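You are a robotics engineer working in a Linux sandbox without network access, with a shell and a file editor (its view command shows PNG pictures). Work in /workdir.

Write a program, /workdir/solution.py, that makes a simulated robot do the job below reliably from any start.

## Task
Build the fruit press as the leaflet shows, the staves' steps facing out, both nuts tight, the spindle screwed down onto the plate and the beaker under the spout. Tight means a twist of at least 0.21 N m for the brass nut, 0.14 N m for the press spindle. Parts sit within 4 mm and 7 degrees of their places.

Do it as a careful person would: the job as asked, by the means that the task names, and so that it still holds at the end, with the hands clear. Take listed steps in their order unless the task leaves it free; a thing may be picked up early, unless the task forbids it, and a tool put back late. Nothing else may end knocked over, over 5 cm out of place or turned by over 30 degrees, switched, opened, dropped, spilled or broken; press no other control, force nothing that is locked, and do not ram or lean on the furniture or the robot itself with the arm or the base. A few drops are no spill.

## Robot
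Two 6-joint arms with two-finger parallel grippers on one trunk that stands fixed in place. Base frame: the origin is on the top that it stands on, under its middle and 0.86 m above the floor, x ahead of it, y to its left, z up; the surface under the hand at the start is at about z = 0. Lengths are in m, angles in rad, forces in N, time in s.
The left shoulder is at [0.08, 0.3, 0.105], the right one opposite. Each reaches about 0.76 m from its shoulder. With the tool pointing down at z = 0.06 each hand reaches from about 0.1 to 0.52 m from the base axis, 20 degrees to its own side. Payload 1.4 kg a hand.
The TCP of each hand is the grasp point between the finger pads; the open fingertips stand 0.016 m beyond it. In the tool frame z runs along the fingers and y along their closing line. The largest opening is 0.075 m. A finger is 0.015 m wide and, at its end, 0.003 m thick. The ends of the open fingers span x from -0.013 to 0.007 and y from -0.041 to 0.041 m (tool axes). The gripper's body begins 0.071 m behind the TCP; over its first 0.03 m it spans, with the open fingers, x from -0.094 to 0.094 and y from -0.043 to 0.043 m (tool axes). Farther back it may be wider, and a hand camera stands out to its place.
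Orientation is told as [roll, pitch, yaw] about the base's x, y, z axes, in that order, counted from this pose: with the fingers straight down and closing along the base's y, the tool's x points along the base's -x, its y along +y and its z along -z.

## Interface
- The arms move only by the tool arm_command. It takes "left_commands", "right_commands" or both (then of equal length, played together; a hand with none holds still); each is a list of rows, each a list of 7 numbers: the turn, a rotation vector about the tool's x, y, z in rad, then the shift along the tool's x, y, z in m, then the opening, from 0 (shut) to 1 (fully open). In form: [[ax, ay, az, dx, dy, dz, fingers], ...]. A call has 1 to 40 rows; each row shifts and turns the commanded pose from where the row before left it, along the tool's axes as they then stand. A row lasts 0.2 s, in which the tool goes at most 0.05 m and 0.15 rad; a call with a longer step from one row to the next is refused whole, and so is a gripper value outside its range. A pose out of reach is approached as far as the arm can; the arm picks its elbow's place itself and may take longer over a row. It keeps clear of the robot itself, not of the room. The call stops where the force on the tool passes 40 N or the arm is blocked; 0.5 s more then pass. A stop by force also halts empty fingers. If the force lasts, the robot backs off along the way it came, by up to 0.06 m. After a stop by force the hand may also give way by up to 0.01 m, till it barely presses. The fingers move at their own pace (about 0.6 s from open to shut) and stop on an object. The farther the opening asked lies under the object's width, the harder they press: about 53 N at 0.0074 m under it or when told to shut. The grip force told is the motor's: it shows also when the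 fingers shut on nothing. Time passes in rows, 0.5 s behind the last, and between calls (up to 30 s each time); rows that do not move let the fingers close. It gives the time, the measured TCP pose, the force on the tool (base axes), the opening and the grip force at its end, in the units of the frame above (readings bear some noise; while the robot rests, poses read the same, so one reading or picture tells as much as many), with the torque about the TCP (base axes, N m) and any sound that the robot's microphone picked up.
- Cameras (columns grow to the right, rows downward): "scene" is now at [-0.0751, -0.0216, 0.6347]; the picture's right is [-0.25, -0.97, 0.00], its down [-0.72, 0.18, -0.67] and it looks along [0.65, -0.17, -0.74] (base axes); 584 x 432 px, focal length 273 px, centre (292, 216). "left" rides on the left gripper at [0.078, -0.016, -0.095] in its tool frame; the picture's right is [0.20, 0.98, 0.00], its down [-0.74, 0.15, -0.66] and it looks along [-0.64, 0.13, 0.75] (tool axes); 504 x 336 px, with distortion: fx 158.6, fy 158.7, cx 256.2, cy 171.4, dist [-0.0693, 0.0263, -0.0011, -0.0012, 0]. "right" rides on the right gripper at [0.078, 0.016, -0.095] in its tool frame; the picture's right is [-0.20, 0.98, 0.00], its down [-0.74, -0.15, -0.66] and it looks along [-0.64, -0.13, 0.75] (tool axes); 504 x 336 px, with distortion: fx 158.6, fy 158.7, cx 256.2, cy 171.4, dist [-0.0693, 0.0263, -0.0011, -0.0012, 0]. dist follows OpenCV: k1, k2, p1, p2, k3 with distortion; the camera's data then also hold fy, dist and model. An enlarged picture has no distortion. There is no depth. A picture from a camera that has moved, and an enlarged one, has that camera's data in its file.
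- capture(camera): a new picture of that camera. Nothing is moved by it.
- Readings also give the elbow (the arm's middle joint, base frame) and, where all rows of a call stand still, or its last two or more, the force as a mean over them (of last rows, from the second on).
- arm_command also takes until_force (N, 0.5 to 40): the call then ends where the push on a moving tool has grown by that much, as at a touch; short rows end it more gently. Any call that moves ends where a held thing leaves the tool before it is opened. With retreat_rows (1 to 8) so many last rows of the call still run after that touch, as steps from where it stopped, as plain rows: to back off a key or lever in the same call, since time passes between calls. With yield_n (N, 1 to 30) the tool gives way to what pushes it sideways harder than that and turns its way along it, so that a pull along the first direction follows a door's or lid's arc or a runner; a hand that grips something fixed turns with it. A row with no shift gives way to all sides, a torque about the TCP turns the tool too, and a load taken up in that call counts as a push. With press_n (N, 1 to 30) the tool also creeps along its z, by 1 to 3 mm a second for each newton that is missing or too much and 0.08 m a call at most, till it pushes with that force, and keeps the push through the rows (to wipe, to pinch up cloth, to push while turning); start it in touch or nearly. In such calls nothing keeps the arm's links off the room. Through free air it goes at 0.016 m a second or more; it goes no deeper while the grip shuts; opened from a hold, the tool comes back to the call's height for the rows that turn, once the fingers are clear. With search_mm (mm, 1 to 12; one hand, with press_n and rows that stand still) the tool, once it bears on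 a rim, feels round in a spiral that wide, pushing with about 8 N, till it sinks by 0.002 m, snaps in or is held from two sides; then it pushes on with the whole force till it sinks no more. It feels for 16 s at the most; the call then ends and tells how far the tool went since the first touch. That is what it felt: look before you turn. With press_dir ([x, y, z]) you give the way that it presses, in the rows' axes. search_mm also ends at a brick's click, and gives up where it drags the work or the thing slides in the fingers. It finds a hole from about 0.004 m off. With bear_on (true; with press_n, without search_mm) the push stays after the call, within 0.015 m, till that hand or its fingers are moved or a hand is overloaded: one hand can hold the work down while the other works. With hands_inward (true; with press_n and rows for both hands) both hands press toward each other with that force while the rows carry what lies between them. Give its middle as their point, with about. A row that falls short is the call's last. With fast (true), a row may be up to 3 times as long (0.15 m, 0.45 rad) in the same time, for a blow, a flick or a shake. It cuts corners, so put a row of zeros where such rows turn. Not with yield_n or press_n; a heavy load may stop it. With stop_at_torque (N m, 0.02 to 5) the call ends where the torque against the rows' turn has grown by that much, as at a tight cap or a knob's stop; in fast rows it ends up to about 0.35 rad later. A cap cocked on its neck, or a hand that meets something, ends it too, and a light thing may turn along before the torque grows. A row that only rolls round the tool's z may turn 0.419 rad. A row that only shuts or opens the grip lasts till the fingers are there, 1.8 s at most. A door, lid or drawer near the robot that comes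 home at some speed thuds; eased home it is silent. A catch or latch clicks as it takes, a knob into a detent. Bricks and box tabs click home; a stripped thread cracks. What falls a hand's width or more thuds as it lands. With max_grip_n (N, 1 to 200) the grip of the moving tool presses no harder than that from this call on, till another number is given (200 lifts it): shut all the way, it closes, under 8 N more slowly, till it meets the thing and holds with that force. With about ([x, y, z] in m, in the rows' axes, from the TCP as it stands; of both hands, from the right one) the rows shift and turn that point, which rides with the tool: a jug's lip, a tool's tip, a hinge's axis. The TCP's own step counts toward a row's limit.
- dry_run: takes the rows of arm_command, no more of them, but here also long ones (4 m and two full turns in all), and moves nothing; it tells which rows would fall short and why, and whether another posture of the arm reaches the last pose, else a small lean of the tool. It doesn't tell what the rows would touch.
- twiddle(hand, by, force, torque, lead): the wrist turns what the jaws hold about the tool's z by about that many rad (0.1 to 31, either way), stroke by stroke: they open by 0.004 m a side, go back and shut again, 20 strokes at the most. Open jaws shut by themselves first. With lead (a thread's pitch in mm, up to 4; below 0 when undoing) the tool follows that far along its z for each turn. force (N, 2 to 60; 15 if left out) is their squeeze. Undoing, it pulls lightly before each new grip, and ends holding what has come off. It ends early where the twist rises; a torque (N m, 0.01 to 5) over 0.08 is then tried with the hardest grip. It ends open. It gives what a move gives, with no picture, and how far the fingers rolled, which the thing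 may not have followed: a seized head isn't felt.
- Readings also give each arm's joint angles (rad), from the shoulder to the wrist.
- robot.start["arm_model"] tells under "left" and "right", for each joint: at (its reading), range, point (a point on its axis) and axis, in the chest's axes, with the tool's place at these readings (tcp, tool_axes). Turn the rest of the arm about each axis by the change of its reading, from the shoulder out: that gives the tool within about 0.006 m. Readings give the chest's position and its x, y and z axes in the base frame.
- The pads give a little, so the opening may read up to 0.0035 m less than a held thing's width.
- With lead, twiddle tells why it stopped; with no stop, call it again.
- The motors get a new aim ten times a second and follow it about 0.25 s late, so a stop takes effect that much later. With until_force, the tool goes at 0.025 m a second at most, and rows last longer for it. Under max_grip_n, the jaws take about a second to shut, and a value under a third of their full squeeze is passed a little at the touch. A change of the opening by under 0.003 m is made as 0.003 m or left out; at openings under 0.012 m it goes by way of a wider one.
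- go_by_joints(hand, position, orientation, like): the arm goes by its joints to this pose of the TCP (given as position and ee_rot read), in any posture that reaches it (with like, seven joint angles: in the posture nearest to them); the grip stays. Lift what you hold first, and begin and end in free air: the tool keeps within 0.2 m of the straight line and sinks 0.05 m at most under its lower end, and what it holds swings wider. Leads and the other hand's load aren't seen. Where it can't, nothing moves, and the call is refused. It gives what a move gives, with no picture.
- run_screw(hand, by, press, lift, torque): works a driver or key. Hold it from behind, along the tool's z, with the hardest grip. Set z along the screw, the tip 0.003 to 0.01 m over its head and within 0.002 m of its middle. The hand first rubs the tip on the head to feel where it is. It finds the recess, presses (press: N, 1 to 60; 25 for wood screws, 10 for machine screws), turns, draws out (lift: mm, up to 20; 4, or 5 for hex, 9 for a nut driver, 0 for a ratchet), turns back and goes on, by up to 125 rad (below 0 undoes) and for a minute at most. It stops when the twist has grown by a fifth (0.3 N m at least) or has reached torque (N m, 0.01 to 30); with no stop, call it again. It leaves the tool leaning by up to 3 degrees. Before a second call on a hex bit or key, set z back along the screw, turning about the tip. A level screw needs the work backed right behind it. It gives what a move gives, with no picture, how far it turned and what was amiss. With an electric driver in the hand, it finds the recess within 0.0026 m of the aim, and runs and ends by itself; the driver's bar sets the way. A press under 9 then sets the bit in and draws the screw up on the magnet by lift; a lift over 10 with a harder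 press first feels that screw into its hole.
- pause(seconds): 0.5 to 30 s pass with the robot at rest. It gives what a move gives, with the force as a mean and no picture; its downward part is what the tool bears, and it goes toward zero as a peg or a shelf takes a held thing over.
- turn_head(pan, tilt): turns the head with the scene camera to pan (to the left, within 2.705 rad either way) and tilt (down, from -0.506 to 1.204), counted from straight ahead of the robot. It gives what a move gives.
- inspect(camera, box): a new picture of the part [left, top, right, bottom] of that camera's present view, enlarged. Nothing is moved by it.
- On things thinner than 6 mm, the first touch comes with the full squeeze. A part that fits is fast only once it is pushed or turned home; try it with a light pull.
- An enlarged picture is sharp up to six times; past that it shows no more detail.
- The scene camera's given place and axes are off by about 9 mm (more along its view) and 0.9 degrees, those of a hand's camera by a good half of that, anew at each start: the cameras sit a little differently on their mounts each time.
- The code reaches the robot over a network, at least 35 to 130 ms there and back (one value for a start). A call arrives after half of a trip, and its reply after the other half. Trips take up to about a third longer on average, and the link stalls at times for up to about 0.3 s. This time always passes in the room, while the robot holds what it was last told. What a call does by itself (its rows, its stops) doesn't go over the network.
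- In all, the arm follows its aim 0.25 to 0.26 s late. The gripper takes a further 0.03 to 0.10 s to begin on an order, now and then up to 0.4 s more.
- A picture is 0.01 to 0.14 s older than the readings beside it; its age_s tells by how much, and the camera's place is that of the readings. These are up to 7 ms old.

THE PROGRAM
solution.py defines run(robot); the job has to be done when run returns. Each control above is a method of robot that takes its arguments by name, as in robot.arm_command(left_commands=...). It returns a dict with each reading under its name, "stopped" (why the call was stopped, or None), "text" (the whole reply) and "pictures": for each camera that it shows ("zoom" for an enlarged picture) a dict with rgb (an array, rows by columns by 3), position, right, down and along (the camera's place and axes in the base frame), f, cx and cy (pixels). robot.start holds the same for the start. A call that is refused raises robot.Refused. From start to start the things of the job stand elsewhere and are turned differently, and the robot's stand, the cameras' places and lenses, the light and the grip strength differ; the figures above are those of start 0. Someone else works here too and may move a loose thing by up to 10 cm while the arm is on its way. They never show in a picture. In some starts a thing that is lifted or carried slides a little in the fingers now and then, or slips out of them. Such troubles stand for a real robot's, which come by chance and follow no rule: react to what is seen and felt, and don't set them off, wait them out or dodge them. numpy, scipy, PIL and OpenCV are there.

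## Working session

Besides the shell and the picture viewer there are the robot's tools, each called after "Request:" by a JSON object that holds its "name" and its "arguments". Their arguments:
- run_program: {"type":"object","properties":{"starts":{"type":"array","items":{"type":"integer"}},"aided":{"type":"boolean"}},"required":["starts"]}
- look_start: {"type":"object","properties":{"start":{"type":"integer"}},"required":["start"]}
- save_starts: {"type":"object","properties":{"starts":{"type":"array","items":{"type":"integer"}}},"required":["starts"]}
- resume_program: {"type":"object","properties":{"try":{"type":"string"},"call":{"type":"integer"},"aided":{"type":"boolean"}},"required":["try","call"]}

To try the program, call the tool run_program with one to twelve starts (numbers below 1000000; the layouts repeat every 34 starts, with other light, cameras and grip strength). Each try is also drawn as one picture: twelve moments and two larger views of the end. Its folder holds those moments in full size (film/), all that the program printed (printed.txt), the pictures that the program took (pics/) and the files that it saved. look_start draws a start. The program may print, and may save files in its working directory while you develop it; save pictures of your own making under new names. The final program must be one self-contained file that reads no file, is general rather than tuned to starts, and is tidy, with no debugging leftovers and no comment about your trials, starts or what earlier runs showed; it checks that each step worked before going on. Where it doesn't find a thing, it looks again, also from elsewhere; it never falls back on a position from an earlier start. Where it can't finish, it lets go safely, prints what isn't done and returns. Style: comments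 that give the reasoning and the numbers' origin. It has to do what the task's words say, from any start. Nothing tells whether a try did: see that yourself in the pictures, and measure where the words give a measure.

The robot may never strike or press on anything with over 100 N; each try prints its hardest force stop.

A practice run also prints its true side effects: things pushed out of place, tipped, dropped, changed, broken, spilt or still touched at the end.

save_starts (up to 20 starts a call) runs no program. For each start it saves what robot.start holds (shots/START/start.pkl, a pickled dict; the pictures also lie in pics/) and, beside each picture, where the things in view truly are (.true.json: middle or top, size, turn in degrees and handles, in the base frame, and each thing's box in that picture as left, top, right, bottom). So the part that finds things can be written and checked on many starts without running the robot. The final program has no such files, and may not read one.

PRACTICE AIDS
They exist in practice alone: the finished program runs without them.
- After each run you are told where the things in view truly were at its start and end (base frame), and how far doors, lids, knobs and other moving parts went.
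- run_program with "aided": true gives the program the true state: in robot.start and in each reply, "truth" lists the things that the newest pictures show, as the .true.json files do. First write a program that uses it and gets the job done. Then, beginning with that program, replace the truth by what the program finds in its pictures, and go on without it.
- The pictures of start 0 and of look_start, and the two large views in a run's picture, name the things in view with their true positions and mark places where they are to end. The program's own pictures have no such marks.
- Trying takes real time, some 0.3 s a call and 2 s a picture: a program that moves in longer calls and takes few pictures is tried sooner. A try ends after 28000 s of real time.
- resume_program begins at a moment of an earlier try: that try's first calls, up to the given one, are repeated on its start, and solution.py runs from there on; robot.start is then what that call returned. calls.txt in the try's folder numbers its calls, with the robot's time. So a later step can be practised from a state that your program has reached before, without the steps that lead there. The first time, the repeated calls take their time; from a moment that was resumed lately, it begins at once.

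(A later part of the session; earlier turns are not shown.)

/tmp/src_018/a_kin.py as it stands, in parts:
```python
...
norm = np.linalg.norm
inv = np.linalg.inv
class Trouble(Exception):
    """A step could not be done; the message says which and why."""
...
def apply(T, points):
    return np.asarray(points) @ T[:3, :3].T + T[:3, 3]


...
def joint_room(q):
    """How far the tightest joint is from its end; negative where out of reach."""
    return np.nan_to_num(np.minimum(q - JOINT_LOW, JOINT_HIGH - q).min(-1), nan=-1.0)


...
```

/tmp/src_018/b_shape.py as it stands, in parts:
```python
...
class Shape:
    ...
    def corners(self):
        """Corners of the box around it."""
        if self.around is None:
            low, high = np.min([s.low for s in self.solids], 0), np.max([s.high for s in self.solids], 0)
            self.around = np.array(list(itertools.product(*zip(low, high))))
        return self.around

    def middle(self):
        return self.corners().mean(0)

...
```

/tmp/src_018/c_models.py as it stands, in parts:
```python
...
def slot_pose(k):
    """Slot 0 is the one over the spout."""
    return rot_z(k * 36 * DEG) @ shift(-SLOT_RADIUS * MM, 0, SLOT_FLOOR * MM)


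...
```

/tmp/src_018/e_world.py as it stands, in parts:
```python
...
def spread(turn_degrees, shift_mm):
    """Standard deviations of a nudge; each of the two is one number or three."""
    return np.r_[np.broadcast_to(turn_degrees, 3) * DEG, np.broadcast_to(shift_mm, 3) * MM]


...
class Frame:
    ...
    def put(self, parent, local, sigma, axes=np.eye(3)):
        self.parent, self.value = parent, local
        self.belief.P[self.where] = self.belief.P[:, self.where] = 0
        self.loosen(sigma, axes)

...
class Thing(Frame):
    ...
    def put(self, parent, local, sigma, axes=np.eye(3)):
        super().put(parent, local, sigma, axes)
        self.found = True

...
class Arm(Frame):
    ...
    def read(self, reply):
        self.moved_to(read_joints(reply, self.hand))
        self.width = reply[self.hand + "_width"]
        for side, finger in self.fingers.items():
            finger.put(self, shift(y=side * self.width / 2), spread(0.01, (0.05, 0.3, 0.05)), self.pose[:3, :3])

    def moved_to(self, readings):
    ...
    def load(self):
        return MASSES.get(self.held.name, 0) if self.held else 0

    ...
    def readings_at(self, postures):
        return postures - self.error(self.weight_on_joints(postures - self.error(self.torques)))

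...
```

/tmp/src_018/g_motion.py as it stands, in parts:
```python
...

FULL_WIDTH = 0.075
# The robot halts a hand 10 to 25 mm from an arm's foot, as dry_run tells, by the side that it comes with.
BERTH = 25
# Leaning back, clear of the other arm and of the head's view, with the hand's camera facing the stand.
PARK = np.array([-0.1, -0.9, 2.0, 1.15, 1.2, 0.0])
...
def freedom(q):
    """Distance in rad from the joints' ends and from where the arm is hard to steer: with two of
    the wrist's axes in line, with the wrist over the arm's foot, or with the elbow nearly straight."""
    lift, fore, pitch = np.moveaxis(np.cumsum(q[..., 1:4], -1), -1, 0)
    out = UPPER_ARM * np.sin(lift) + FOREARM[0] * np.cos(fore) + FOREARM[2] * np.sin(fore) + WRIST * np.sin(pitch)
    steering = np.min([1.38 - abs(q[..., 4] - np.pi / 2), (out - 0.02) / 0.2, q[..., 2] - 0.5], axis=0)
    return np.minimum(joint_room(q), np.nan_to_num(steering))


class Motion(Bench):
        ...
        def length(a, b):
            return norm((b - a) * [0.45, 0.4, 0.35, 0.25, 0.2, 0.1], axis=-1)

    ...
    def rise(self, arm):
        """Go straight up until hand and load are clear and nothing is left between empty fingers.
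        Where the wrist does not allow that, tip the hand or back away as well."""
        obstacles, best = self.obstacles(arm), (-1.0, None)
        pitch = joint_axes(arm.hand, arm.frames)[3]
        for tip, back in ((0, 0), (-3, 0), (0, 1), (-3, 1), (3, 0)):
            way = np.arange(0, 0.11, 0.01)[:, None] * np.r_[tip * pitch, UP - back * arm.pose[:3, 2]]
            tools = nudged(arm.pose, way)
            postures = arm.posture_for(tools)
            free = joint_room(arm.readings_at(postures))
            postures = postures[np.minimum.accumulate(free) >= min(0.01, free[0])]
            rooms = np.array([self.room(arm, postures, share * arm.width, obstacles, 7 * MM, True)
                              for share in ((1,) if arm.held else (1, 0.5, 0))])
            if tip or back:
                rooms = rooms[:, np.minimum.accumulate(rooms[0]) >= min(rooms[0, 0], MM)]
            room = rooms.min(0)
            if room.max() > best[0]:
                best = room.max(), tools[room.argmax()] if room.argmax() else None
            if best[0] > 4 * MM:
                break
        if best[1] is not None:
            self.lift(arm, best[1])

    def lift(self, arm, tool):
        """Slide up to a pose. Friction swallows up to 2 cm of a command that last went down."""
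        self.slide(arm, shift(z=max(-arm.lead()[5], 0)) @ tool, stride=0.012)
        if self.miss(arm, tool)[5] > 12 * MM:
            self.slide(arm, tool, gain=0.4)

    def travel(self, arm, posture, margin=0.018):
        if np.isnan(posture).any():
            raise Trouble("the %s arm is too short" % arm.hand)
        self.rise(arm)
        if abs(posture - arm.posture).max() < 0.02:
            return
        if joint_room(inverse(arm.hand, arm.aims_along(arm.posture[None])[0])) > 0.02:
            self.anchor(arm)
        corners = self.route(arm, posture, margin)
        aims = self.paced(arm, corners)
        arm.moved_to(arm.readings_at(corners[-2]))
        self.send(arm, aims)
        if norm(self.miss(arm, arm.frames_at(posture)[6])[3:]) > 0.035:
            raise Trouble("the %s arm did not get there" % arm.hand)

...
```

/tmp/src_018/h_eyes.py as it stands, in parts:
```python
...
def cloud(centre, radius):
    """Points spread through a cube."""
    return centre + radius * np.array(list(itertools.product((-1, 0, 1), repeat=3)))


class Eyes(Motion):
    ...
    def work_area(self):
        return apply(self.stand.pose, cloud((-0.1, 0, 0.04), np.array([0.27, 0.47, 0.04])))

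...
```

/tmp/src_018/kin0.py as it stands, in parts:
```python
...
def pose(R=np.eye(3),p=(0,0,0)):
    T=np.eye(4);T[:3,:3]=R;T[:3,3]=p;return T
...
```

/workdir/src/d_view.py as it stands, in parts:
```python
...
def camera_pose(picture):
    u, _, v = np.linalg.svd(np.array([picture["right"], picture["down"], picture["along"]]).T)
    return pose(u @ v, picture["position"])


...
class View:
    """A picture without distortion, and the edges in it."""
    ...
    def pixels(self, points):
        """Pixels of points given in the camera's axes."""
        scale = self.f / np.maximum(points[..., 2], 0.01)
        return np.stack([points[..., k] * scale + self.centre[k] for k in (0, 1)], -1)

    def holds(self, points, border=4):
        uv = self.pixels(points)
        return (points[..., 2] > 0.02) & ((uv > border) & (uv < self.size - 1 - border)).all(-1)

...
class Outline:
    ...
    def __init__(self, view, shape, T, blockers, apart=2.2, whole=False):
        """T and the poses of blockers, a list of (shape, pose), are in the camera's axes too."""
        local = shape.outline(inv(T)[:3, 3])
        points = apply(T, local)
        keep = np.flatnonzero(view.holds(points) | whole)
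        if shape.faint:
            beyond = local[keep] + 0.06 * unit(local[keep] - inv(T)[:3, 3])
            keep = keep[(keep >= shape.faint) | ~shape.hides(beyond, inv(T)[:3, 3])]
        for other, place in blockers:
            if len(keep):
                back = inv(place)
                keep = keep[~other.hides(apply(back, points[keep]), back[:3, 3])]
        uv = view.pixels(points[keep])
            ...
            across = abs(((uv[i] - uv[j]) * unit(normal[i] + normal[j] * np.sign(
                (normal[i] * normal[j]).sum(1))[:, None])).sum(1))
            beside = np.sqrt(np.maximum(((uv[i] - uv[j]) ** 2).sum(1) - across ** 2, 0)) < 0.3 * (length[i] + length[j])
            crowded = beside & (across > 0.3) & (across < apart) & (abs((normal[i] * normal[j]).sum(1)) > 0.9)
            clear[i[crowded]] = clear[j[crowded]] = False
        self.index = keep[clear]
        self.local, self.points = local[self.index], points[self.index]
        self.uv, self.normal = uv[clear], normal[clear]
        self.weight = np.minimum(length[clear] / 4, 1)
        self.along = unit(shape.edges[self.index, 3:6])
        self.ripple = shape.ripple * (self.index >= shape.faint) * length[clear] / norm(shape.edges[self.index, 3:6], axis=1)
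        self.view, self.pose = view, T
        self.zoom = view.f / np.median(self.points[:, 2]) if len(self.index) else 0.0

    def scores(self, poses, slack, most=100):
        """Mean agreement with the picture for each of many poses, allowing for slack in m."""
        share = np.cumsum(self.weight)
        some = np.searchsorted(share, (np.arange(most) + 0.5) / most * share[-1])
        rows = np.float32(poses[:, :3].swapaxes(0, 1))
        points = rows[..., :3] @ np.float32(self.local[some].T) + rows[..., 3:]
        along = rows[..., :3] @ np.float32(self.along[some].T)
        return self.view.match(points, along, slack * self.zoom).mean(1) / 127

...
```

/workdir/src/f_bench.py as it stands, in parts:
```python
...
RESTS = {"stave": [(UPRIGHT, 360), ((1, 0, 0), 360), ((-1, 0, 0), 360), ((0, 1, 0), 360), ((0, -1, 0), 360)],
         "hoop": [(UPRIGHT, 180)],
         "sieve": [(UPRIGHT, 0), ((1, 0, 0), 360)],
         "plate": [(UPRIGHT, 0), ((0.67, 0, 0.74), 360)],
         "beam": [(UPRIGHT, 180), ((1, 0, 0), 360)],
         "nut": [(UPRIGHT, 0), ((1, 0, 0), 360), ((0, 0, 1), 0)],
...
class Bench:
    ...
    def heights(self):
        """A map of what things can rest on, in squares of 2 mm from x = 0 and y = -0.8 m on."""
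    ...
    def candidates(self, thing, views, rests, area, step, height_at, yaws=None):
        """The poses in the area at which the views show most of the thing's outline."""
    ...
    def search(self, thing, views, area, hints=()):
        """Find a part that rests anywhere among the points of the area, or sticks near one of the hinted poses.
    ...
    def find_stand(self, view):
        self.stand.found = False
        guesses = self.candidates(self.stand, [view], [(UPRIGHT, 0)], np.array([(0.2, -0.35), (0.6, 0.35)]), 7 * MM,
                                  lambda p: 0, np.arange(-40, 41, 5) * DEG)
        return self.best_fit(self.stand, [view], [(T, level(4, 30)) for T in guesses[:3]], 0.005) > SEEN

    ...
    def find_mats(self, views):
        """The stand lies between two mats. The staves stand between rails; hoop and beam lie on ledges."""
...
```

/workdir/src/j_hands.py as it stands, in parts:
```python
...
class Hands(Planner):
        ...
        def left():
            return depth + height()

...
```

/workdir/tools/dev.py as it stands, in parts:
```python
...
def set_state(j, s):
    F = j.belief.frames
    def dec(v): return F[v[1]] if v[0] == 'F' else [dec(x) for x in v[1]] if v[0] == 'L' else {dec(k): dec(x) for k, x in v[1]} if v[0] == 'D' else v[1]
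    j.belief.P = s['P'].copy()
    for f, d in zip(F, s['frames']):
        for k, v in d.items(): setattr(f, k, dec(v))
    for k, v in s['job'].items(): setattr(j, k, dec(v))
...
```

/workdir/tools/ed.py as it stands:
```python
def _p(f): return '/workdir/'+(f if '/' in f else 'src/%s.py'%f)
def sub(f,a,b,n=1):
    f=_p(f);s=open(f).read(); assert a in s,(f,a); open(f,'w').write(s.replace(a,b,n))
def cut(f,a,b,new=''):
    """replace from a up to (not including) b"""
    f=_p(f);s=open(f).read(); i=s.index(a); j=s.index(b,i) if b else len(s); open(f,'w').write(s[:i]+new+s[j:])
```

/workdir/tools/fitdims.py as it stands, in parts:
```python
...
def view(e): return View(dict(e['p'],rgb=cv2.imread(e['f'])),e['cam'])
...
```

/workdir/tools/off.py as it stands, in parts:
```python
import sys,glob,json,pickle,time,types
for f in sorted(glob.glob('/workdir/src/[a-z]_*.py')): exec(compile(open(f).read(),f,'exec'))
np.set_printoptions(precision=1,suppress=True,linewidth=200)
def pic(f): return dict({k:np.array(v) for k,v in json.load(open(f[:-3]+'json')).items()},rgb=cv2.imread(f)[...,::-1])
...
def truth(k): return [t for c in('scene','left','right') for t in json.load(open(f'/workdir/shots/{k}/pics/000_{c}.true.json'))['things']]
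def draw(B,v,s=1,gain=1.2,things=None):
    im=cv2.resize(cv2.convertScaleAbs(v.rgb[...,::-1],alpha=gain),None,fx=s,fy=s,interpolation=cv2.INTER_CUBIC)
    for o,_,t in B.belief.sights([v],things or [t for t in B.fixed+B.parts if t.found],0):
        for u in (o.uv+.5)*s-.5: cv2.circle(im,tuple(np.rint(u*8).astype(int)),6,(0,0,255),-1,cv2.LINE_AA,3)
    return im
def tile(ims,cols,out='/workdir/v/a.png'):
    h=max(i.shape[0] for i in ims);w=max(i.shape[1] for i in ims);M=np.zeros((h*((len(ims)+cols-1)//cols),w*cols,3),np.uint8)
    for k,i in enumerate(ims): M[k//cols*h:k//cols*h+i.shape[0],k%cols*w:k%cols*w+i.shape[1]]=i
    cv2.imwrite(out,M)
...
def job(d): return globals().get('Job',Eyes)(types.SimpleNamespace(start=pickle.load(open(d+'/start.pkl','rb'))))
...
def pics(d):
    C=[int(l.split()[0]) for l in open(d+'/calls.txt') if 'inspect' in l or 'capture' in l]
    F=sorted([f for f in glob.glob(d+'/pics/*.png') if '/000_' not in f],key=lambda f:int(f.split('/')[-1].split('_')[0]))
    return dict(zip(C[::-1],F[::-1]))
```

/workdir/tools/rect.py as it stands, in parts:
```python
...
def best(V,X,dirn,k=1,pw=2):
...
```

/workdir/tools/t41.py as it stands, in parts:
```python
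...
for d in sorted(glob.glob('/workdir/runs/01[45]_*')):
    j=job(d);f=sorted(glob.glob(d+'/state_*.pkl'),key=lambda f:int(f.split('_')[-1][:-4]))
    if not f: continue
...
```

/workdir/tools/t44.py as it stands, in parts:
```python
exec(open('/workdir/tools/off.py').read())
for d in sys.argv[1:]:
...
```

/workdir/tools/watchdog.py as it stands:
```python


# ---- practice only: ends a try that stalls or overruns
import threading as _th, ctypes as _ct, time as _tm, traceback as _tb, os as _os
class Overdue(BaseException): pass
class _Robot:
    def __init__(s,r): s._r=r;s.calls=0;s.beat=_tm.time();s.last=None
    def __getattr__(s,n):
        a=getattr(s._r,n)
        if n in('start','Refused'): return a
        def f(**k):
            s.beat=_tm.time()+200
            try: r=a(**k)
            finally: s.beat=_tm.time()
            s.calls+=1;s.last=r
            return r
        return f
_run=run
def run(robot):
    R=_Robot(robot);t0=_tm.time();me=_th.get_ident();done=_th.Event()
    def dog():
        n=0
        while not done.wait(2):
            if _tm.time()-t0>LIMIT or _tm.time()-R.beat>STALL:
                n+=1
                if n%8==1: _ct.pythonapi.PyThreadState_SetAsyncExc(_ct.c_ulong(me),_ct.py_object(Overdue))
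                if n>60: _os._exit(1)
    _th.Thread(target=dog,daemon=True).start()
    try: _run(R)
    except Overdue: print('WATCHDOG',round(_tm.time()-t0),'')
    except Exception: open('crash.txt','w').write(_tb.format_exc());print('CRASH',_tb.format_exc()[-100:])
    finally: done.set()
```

```bash
cd /workdir && cat > /tmp/e6.py <<'E'
exec(open('tools/ed.py').read())
sub('g_motion','free = joint_room(arm.readings_at(postures))\n','free = np.fmin(joint_room(arm.readings_at(postures)), postures[:, 2] - STRAIGHT_ELBOW)\n')
sub('g_motion','q[..., 2] - 0.5], axis=0)','q[..., 2] - STRAIGHT_ELBOW], axis=0)')
sub('g_motion','FULL_WIDTH = 0.075\n','FULL_WIDTH = 0.075\n# At this angle of the elbow only 4 mm of reach are left.\nSTRAIGHT_ELBOW = 0.5\n')
sub('g_motion','''        if best[1] is not None:
            self.lift(arm, best[1])''','''        if best[1] is not None:
            with contextlib.suppress(OutOfReach):
                self.lift(arm, best[1])''')
s=open('src/g_motion.py').read().replace('raise Trouble("the %s arm is too short"','raise OutOfReach("the %s arm is too short"');open('src/g_motion.py','w').write(s)
sub('d_view','keep = np.flatnonzero(view.holds(points) | whole)','keep = np.flatnonzero(points[:, 2] > 0.02 if whole else view.holds(points))')
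sub('d_view','''        share = np.cumsum(self.weight)
''','''        if not len(self.index):
            return np.zeros(len(poses))
        share = np.cumsum(self.weight)
''')
E
python /tmp/e6.py; sed -n 1,40p src/a_kin.py; grep -h "DROP\|SEARCH.* 1[0-9] \|SEARCH.* [89] " runs/019_start48/log.txt | cut -c1-100
```

```text
import collections
import contextlib
import functools
import itertools

import cv2
import numpy as np
from scipy.spatial import ConvexHull, cKDTree
from scipy.spatial.distance import cdist
from scipy.spatial.transform import Rotation

MM = 0.001
DEG = np.pi / 180
UP = np.array([0.0, 0.0, 1.0])
norm = np.linalg.norm
inv = np.linalg.inv


class Trouble(Exception):
    """A step could not be done; the message says which and why."""


class Stopped(Trouble):
    """The robot ended a move early."""


# ---------------------------------------------------------------- poses

def turn(vector):
    return Rotation.from_rotvec(vector).as_matrix()


def turn_of(matrix):
    return Rotation.from_matrix(matrix).as_rotvec()


def pose(rotation=np.eye(3), place=(0, 0, 0)):
    """A pose as a 4 x 4 matrix; many of them for many rotations or places."""
    T = np.zeros(np.broadcast_shapes(np.shape(rotation)[:-2], np.shape(place)[:-1]) + (4, 4))
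    T[..., :3, :3], T[..., :3, 3], T[..., 3, 3] = rotation, place, 1
16 8/24/6 SEARCH sieve 12 0.69 [ 338.9 -247.1   12.4] lean 0
16 8/25/6 SEARCH plate 12 0.78 [ 192.1 -261.5   -2.5] lean 0
16 8/25/7 SEARCH beaker 12 0.81 [157.8 117.5  -0.4] lean 2
107 144/180/20 SEARCH spindle 12 0.35 [ 468.2 -224.7   23.3] lean 72
107 144/227/29 SEARCH nut 12 0.75 [ 289.7 -376.9   11.9] lean 2
107 144/273/39 SEARCH nut 12 0.72 [ 289.2 -327.7   11.7] lean 3
282 359/534/55 DROP stave [ -56.  -248.2  332.1]
303 372/567/66 SEARCH stave 12 0.69 [383.6 123.6  19.1] lean 85
```

```bash
cd /workdir && python - <<'E'
exec(open('tools/ed.py').read())
sub('a_kin','''    """The robot ended a move early."""
''','''    """The robot ended a move early."""


class OutOfReach(Trouble):
    """A pose lies beyond the arm's length."""
''')
E
cat > /tmp/q7.py <<'E'
exec(open('/workdir/tools/off.py').read())
d='runs/019_start48';d0='runs/019_start49';j=job(d0);C=sorted(pics(d));print(len(C),C[:3])
for a in j.arms.values(): a.moved_to(PARK)
p=pic(pics(d)[C[0]]);told=camera_pose(p);j.head.put(None,told,spread(1.2,(8,8,14)),told[:3,:3]);j.find_stand(View(p,j.head))
j.find_mats([View(pic(pics(d)[c]),j.head) for c in C[1:13]])
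V=[View(pic(pics(d)[c]),j.head) for c in range(292,304)];z=spread(0,0)
j.staves[0].put(j.stand,slot_pose(5),z);j.staves[6].put(j.stand,slot_pose(4),z);t=j.staves[9];t.found=False;t.fell=True
for T in j.candidates(t,V,RESTS['stave'],j.work_area(),.004,j.heights()): print(apply(T,t.shape.middle())*1e3,T[2,:3])
print(j.search(t,V,j.work_area()),t.corners().mean(0)*1e3)
ims=[draw(j,max(V,key=lambda v:-norm(v.pixels(apply(inv(v.camera.pose),t.corners().mean(0)))-v.size/2)),things=[t])]
print(j.search(t,V,cloud(np.array([.2,-.04,.01]),.03)),t.corners().mean(0)*1e3,t.pose[2,:3])
ims+=[draw(j,max(V,key=lambda v:-norm(v.pixels(apply(inv(v.camera.pose),t.corners().mean(0)))-v.size/2)),things=[t])]
tile(ims,2)
E
rm -f v/a.png; OMP_NUM_THREADS=1 timeout 300 python /tmp/q7.py
```

```text
164 [4, 5, 6]
[264.3 115.6   7.4] [1. 0. 0.]
[392.3 127.6   7.4] [1. 0. 0.]
[300.3 119.6   7.4] [1. 0. 0.]
[356.3 123.6   7.4] [1. 0. 0.]
[440.3 131.6   7.4] [1. 0. 0.]
[268.3 115.6   7.4] [-1.  0.  0.]
[200.3 -36.4   7.4] [1. 0. 0.]
[ 336.3 -128.4    7.4] [1. 0. 0.]
0.790144707462572 [202.4 -39.3  12.5]
0.7852335459577586 [202.7 -39.2  12.5] [ 0.  1. -0.]
```

```bash
cd /workdir && python - <<'E'
exec(open('tools/ed.py').read())
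sub('d_view','''        self.weight = np.minimum(length[clear] / 4, 1)
''','''        self.weight = np.minimum(length[clear] / 4, 1)
        if whole:
            # In a search all directions count alike, or a long part would match any long lines.
            self.weight /= (self.normal @ self.normal.T) ** 2 @ self.weight + 0.1 * self.weight.sum()
''')
E
OMP_NUM_THREADS=1 timeout 300 python /tmp/q7.py; cat > tools/t46.py <<'E'
"""Scene searches at the survey against the state after prepare, and after drops against the truth."""
exec(open('/workdir/tools/off.py').read().replace('/workdir/src',sys.argv[1]) if (sys:=__import__('sys')) else '')
def sweep_at(j,d,n):
    C=pics(d);V=[]
    while n in C and len(V)<15: V.append(View(pic(C[n]),j.head));n-=1
    return [v for v in V if v.size[0]>550 and abs(v.f-V[0].f)<1]
if sys.argv[2]=='s':
  for d in sorted(glob.glob('runs/018_start*')):
    j=job(d);set_state(j,pickle.load(open(min(glob.glob(d+'/state_*.pkl'),key=lambda f:int(f.split('_')[-1][:-4])),'rb')))
    for a in j.arms.values(): a.moved_to(a.readings_at(PARK))
    V=sweep_at(j,d,int(next(l for l in open(d+'/log.txt') if 'SEARCH sieve' in l).split()[0]));T=[j.sieve,j.plate,j.beaker,j.spindle,*j.nuts]
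    P={t:t.corners().mean(0) for t in T};o=[]
    for t in T: t.found=False
    for t in T:
        s=j.search(t,V,j.work_area());o.append('%s%.2f/%d'%(t.name[:2],s,1e3*min(norm(t.corners().mean(0)-P[u]) for u in T if u.name==t.name)*t.found-(not t.found)))
    print(d[14:],*o,flush=True)
else:
  for k,name,ps in ((34,'stave',[(435,-14,30)]),(38,'stave',[(241,-40,29),(407,137,26)]),(39,'stave',[(427,-23,26)]),(40,'stave',[(503,127,8),(531,463,24),(520,391,36)]),(49,'stave',[(350,402,20),(475,16,8)]),(44,'stave',[(239,-104,30),(502,-20,40)]),(45,'stave',[(553,369,20)]),(38,'hoop',[(316,-46,111)]),(38,'beam',[(512,-33,12)]),(45,'hoop',[(512,162,50)]),(45,'plate',[(240,-23,32)])):
    d='runs/019_start%d'%k;j=job(d)
    try:
        n=[int(l.split()[0]) for l in open(d+'/log.txt') if 'SEARCH '+name in l and int(l.split()[4])>7][-1]
        set_state(j,pickle.load(open(max([f for f in glob.glob(d+'/*_*.pkl') if int(f.split('_')[-1][:-4])<n],key=lambda f:int(f.split('_')[-1][:-4])),'rb')))
    except Exception as e: print(k,e);continue
    for a in j.arms.values(): a.moved_to(a.readings_at(PARK))
    V=sweep_at(j,d,n);T=[t for t in j.parts if t.name==name and t not in j.seats][:3];o=[]
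    for t in T: t.found=False;t.fell=True
    for t in T:
        s=j.search(t,V,j.work_area());o.append('%.2f/%d'%(s,cdist([t.corners().mean(0)*1e3],ps).min()*t.found-(not t.found)))
    print(k,name,*o,flush=True)
E
sed -i "s/d='runs\/019_start%d'%k;j=job(d)/d='runs\/019_start%d'%k;j=job('runs\/019_start47')/" tools/t46.py
export OMP_NUM_THREADS=1; timeout 500 python tools/t46.py /tmp/src_018 s > /tmp/a.txt 2>&1 &  timeout 500 python tools/t46.py /workdir/src s; timeout 200 python tools/t46.py /workdir/src d; wait; cat /tmp/a.txt
```

```text
164 [4, 5, 6]
[440.3 131.6   7.4] [1. 0. 0.]
[264.3 115.6   7.4] [1. 0. 0.]
[500.3 191.6  11.9] [0. 1. 0.]
[224.3  55.6  25.4] [1. 0. 0.]
[460.3 131.6   7.4] [-1.  0.  0.]
[536.3 359.6   7.4] [1. 0. 0.]
[200.3 -40.4   7.4] [1. 0. 0.]
[480.3 363.6  11.9] [0. 1. 0.]
0.790144707462572 [202.4 -39.3  12.5]
0.7994397363217671 [202.7 -39.2  12.4] [0. 1. 0.]
12 si0.79/0 pl0.68/1 be0.66/1 sp0.16/-1 nu0.60/0 nu0.68/1
15 si0.77/0 pl0.80/0 be0.83/0 sp0.55/2 nu0.74/0 nu0.68/79
17 si0.80/0 pl0.81/0 be0.71/2 sp0.42/2 nu0.63/2 nu0.61/0
19 si0.67/3 pl0.71/2 be0.75/1 sp0.25/-1 nu0.64/0 nu0.58/2
20 si0.85/0 pl0.83/2 be0.79/0 sp0.39/1 nu0.70/0 nu0.73/5
21 si0.87/0 pl0.70/1 be0.87/0 sp0.73/2 nu0.61/0 nu0.56/4
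36 si0.44/2 pl0.76/1 be0.89/0 sp0.46/1 nu0.35/-1 nu0.39/8
37 si0.63/0 pl0.78/0 be0.76/1 sp0.56/0 nu0.74/1 nu0.46/371
7 si0.59/1 pl0.83/2 be0.92/0 sp0.31/-1 nu0.43/9 nu0.35/7
8 si0.68/0 pl0.78/2 be0.88/0 sp0.25/-1 nu0.75/5 nu0.43/8
34 stave 0.58/36
38 stave 0.70/76 0.61/63
39 stave 0.45/48
40 stave 0.54/549 0.48/266 0.64/173
49 stave 0.64/201 0.63/208 0.41/145
44 stave 0.63/143 0.50/216 0.47/192
45 stave 0.68/334
38 hoop 0.29/-1
38 beam 0.71/372
45 hoop 0.26/-1
45 plate 0.49/266
12 si0.88/0 pl0.69/1 be0.68/1 sp0.21/-1 nu0.55/0 nu0.67/0
15 si0.77/0 pl0.81/0 be0.83/0 sp0.54/2 nu0.72/0 nu0.58/79
17 si0.80/0 pl0.48/7 be0.71/2 sp0.34/-1 nu0.64/2 nu0.62/0
19 si0.66/2 pl0.74/2 be0.74/1 sp0.18/-1 nu0.62/0 nu0.63/0
20 si0.79/0 pl0.83/2 be0.79/0 sp0.39/2 nu0.71/0 nu0.76/4
21 si0.74/1 pl0.70/1 be0.88/0 sp0.73/2 nu0.61/4 nu0.57/0
36 si0.45/2 pl0.75/1 be0.89/0 sp0.35/8 nu0.71/2 nu0.32/-1
37 si0.64/0 pl0.72/2 be0.75/1 sp0.51/6 nu0.73/1 nu0.40/375
7 si0.59/1 pl0.81/2 be0.92/0 sp0.32/-1 nu0.42/494 nu0.47/9
8 si0.67/0 pl0.77/2 be0.46/7 sp0.44/32 nu0.75/6 nu0.30/-1
```

```bash
cd /workdir && wc -l src/*.py && cat src/l_job.py
```

```text
   193 src/a_kin.py
   187 src/b_shape.py
   275 src/c_models.py
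   216 src/d_view.py
   355 src/e_world.py
   242 src/f_bench.py
   251 src/g_motion.py
   261 src/h_eyes.py
   171 src/i_plan.py
   164 src/j_hands.py
   137 src/k_screws.py
    50 src/kin0.py
   272 src/l_job.py
  2774 total
# ---------------------------------------------------------------- the job

HOOP_SEAT = shift(z=(SLOT_FLOOR + STEP_HEIGHT) * MM) @ rot_z(np.pi / 2)
SIEVE_SEAT, PLATE_SEAT = shift(z=RING_TOP * MM), shift(z=(RING_TOP + MASH_HEIGHT) * MM)
BEAM_SEAT, BEAKER_SEAT = shift(z=POST_TOP * MM), shift(BEAKER_X * MM, 0, BOARD_TOP * MM)
STAVE_TOP, SIEVE_TOP = (SLOT_FLOOR + STAVE_HEIGHT) * MM, (RING_TOP + 82) * MM


class Job(Screws):
    def __init__(self, robot):
        super().__init__(robot)
        self.tight = []

    def persist(self, step, *arguments):
        """Take a step, and after a mishap take it again."""
        for _ in range(5):
            try:
                return step(*arguments)
            except Trouble:
                with contextlib.suppress(Trouble):
                    self.recover()
        return step(*arguments)

    def recover(self):
        """After a mishap: see what has become of a load, and free the fingers that carry nothing."""
        for arm in self.arms.values():
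            if arm.held and arm.width < 0.8 * MM:
                self.lost.append(arm.held)
                arm.held.hand_to(None)
                arm.held.found, arm.held.fell, arm.held = False, True, None
            if not arm.held and arm.opening < max(arm.width - 3 * MM, MM):
                self.send(arm, [arm.eased(8 * MM), arm.width + SPARE])
            self.rise(arm)
            if arm.held in self.lost:
                self.lost = [thing for thing in self.lost if thing is not arm.held]
                if not self.regain(arm):
                    self.put_away(arm)
        if self.stand in self.lost:
            self.review([self.stand])

    def put_away(self, arm):
        """Set a load down on any free spot, by feel."""
        if arm.held:
            spots = self.spots(arm.held)
            move = self.best_move(arm.held, self.holds(arm.held), spots, np.ones(len(spots)))
            if not move.score:
                raise Trouble("there is no room to set the %s down" % arm.held.name)
            self.set_down(arm, move.place, False)

    def prepare(self):
        self.persist(self.survey)
        for arm in self.arms.values():
            self.persist(self.calibrate, arm)
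        self.persist(self.find, [self.sieve, self.plate, self.beaker, self.spindle, *self.nuts], (), 7)

    def offset(self, thing, seat):
        """The shift of its middle from its seat, and its turn. A screwed part may face any way."""
        T, middle = inv(self.stand.pose @ seat) @ thing.pose, thing.shape.middle()
        if thing.round or thing.name in THREADS:
            return apply(T, middle) - middle, lean_of(T)
        return apply(T, middle) - middle, norm(turn_of((T @ thing.alike)[:, :3, :3]), axis=1).min()

    def sits(self, thing, seat, safely=True):
        """Whether it is within the 4 mm and 7 degrees that the task allows, or safely so. Until it is
        tight, a screwed part may be anywhere along its thread."""
        off, turned = self.offset(thing, seat)
        if thing.name in THREADS and thing not in self.tight:
            return self.entered(thing, seat, [shift(z=THREADS[thing.name].length + ABOVE)])
        return thing.found and norm(off) < (4 - 0.7 * safely) * MM and turned < (7 - safely) * DEG

    def entered(self, thing, seat, way):
        """Whether it is past the mouth of its opening, if not yet home."""
        (off, turned), start = self.offset(thing, seat), way[0][:3, 3]
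        return (thing.found and norm(off) < norm(start) - ABOVE - MM and norm(np.cross(off, unit(start))) < ASTRAY
                and turned < 15 * DEG)

    @staticmethod
    @contextlib.contextmanager
    def attempt(arm, tool):
        """What fails from this pose of the tool is next tried from another."""
        try:
            yield
        except Trouble:
            arm.barred = np.r_[arm.barred, [np.nan_to_num(arm.posture_for(tool))]]
            raise

    def install(self, things, seat, way, put_in):
        """Bring one of the things to its seat, which is given in the stand's axes. The way lists
        poses in the seat's axes that must be within reach; put_in goes on from the first."""
        things = [thing for thing in things if thing not in self.seats]
        self.berth = BERTH
        for arm in self.arms.values():
            arm.barred = arm.barred[:1]
        for moves in range(8):
            self.persist(self.advance, things, seat, way, put_in)
            for thing in things:
                if self.sits(thing, seat, moves < 5):
                    thing.hand_to(self.stand)
                    self.seats[thing] = seat
                    return thing
        raise Trouble("the %s does not come to sit in its place" % things[0].name)

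    def advance(self, things, seat, way, put_in):
        """Move one of the things once: to its seat if that can be done, else to a better spot."""
        def places():
            return self.stand.pose @ seat @ np.array(way)[None]

        held = [thing for thing in things if isinstance(thing.parent, Arm)]
        if not held:
            self.review(things, [self.stand.pose @ seat])
            for thing in things:
                if self.sits(thing, seat):
                    return
                if self.entered(thing, seat, way):
                    return self.finish(*self.take_again(thing, seat), seat, way, put_in)
            thing, move = self.plan([thing for thing in things if thing.found], places())
            with self.attempt(move.arm, shift(z=HOVER) @ thing.pose @ move.grip.tool):
                self.pick(move.arm, thing, move.grip)
            held = [thing]
        thing, move = self.plan(held, places())
        self.park(self.other(move.arm))
        with self.attempt(move.arm, move.place[0] @ move.grip.tool):
            if not move.home:
                return self.set_down(move.arm, move.place)
            self.travel(move.arm, move.arm.posture_for(move.place[0] @ move.grip.tool))
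            self.finish(move.arm, seat @ inv(places()[0, -1]) @ move.place[-1], seat, way, put_in)

    def take_again(self, thing, seat):
        """Grip a part that hangs in its opening by its highest side; gives the arm and the part's goal."""
        goal = min(seat @ thing.alike, key=lambda T: norm(gap(self.stand.pose @ T, thing.pose)))
        raised = (thing.pose - self.stand.pose @ goal)[2]
        options = [(grip.liking * max(raised @ (grip.tool @ PINCH)[:, 3], MM) ** 2, arm, grip)
                   for arm, table in self.holds(thing).items() for grip in table]
        if not options:
            raise Trouble("the %s is stuck where no hand can grip it" % thing.name)
        _, arm, grip = max(options, key=lambda option: option[0])
        self.grasp(arm, thing, grip)
        return arm, goal

    def finish(self, arm, goal, seat, way, put_in):
        """A part that is half way in is let go whatever happens: carried off, it would drag the stand along."""
        thing = arm.held
        try:
            put_in(arm, goal)
        except Trouble:
            if arm.width < 0.8 * MM or not self.entered(thing, seat, way):
                raise
        self.let_go(arm, self.stand, RELEASE)
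        self.watch([self.stand, thing], thing.corners())

    def lower_in(self, things, seat, mouth, tolerance):
        """Install a part that goes straight down into an opening, whose mouth is at that height."""
        depth = mouth - seat[2, 3]

        def put_in(arm, goal):
            self.watch_joint(arm, np.eye(4), 1)
            self.insert(arm, lambda h: shift(z=depth + h) @ goal, np.eye(4), depth, tolerance)

        self.install(things, seat, [shift(z=depth + ABOVE), np.eye(4)], put_in)

    def fit_staves(self):
        # From far to near, so that those already in hide the next slot from neither camera.
        for slot in (4, 5, 3, 6, 7, 2, 8, 1, 9, 0):
            self.lower_in(self.staves, slot_pose(slot), RING_TOP * MM, 0.5 * MM)

    def fit_hoop(self):
        self.lower_in([self.hoop], HOOP_SEAT, STAVE_TOP, MM)

    def fit_sieve(self):
        self.lower_in([self.sieve], SIEVE_SEAT, STAVE_TOP, MM)

    def fit_plate(self):
        self.lower_in([self.plate], shift(*apply(self.sieve.value, 0.07 * UP)[:2]) @ PLATE_SEAT, SIEVE_TOP, MM)

    def fit_beam(self):
        """It goes on aslant, one hole at a time: the first stud then is a pivot for finding the second."""
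        depth, first_in = (STUD_TOP - POST_TOP) * MM, 5 * MM

        def put_in(arm, goal):
            def slanted(first, first_height, second_height):
                slope = (first_height - second_height) / (2 * first[1, 3])
                return goal @ first @ shift(z=depth + first_height) @ rot_x(slope) @ inv(first)

            def comfort(first):
                tool = self.stand.pose @ slanted(first, 0.012, 0.024) @ inv(self.beam.value)
                nearness = np.sign(first[1, 3] * (inv(self.beam.value) @ PINCH)[1, 3])
                return min(freedom(arm.readings_at(arm.posture_for(tool))), 0.08) + 0.005 * nearness

            near = max((shift(y=end * POST_Y * MM) for end in (1, -1)), key=comfort)
            self.attend(self.other(arm), apply(self.stand.pose, UP * STUD_TOP * MM), 0.18)
            self.watch_joint(arm, near, 1)
            self.insert(arm, lambda h: slanted(near, h, h + 2.4 * first_in), near, first_in, 0.5 * MM)
            self.insert(arm, lambda h: slanted(near, min(h, -first_in), h), inv(near), depth, 0.5 * MM)

        self.install([self.beam], BEAM_SEAT, [shift(z=depth + ABOVE), np.eye(4)], put_in)

    def screw_on(self, things, seat):
        mouth = shift(z=THREADS[things[0].name].length)
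        way = [shift(z=ABOVE) @ mouth, *(mouth @ rot_z(np.linspace(0, -FIRST_STROKE, 5))), mouth]
        for last_try in (False, True):
            thing = self.install(things, seat, way, self.start_thread)
            try:
                self.persist(self.screw_down, thing, seat)
                return self.tight.append(thing)
            except Trouble:
                if last_try:
                    raise
                del self.seats[thing]

    def fit_nuts(self):
        for y in (-POST_Y, POST_Y):
            self.screw_on(self.nuts, shift(0, y * MM, (POST_TOP + BEAM_HEIGHT) * MM))

    def fit_spindle(self):
        self.screw_on([self.spindle], shift(*self.beam.value[:2, 3] / 2, PLATE_TOP * MM))

    def set_beaker(self):
        """The spout is too low to lift it over the guide, so it slides in from the open end."""
        def put_in(arm, goal):
            def tool(back, height):
                return self.stand.pose @ shift(-back, 0, height) @ goal @ inv(self.beaker.value)

            self.watch_joint(arm, np.eye(4), 1)
            start = self.offset(self.beaker, BEAKER_SEAT)[0]
            if start[0] < -0.02:
                for height in (0.012, 0.005):
                    self.slide(arm, tool(0.04, height), self.beaker.value, gain=STEER)
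                self.watch_joint(arm, np.eye(4), 0.2)
            for back in np.minimum((0.028, 0.016, 0.006, 0.001), abs(start[0])):
                self.slide(arm, tool(back, 0.003), self.beaker.value, 0.006, STEER)
            self.settle(arm, tool(0.0005, 0.003), self.beaker.value, 1.2 * MM)
            self.sink(arm, shift(z=-6 * MM), PINCH, 2 * MM)

        self.install([self.beaker], BEAKER_SEAT, [shift(-0.04, 0, 0.025), shift(-0.04), np.eye(4)], put_in)

    def check(self):
        """Look the whole press over, with the hands out of the way."""
        for arm in self.arms.values():
            self.park(arm)
        for thing in self.seats:
            self.unsettle(thing, 0.3)
        self.watch([self.stand], np.concatenate([thing.corners() for thing in self.seats]))
        for thing, seat in self.seats.items():
            if not self.sits(thing, seat, False):
                raise Trouble("the %s has left its place" % thing.name)

    def withdraw(self):
        """Put down whatever is held and take the hands away, as far as each of that works."""
        with contextlib.suppress(Trouble):
            self.recover()
        for arm in self.arms.values():
            with contextlib.suppress(Trouble):
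                self.persist(self.put_away, arm)
            with contextlib.suppress(Trouble):
                if arm.held:
                    self.let_go(arm, None, SPARE)
                self.park(arm)


def run(robot):
    job = Job(robot)
    steps = [("finding the parts", job.prepare), ("staves", job.fit_staves), ("hoop", job.fit_hoop),
             ("sieve", job.fit_sieve), ("plate", job.fit_plate), ("beam", job.fit_beam), ("nuts", job.fit_nuts),
             ("spindle", job.fit_spindle), ("beaker", job.set_beaker), ("last look", lambda: job.persist(job.check))]
    try:
        while steps:
            steps[0][1]()
            del steps[0]
        print("The press is built.")
    except Trouble as trouble:
        print("Gave up: %s. Not done: %s." % (trouble, ", ".join(name for name, _ in steps)))
        job.withdraw()
```

```bash
cd /workdir && cat exp/full.py && cat tools/build.py
```

```text
for _n in 'fit_staves fit_hoop fit_nuts fit_spindle'.split():
    @wrap(Job, _n)
    def _(old, self):
        try: old(self)
        except Trouble as e: print('FAIL', e); self.withdraw()
_full = run
def run(robot):
    _full(robot); mark('end')
"""build.py main.py [LIMIT] [resume state file]: dev build with logging + watchdog; 'final' as main gives the clean file."""
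import sys,glob
src=''.join(open(f).read() for f in sorted(glob.glob('/workdir/src/[a-z]_*.py')))
if sys.argv[1]=='final': out=src.rstrip()+'\n'
else:
    head="import os\nfor _k in ('OMP_NUM_THREADS','OPENBLAS_NUM_THREADS'): os.environ[_k]='1'\n"
    conf="\nLIMIT,STALL,RESUME,OVERLAYS,KEEP_LOOKS=%s,240,%r,True,True\n"%(sys.argv[2],sys.argv[3] if sys.argv[3:] else None)
    out=head+src+conf+open('/workdir/tools/dev.py').read()+open(sys.argv[1]).read()+open('/workdir/tools/watchdog.py').read()
compile(out,'s','exec');open('/workdir/solution.py','w').write(out)
## run 013: 12 starts thrashed memory (4 GB box; keep each program < 280 MB). src now has k_screws.py, l_job.py (run()). exp/full.py = full job + overload test.
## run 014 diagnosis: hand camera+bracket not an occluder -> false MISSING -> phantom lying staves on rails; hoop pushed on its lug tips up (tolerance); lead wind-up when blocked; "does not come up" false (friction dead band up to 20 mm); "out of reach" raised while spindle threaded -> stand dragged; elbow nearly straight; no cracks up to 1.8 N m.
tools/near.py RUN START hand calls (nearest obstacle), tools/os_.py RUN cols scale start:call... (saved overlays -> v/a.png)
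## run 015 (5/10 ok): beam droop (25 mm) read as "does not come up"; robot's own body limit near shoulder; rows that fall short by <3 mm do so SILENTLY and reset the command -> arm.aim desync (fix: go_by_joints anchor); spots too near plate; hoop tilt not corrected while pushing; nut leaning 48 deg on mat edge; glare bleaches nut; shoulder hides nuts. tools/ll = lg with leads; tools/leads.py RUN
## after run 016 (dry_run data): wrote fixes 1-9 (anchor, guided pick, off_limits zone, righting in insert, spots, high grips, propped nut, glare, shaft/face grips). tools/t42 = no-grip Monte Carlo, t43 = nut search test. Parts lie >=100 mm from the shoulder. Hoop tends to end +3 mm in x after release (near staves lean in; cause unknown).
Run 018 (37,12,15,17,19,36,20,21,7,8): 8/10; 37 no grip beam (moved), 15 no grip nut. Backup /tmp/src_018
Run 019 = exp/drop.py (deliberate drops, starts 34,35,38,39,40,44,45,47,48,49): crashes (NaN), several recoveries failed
```

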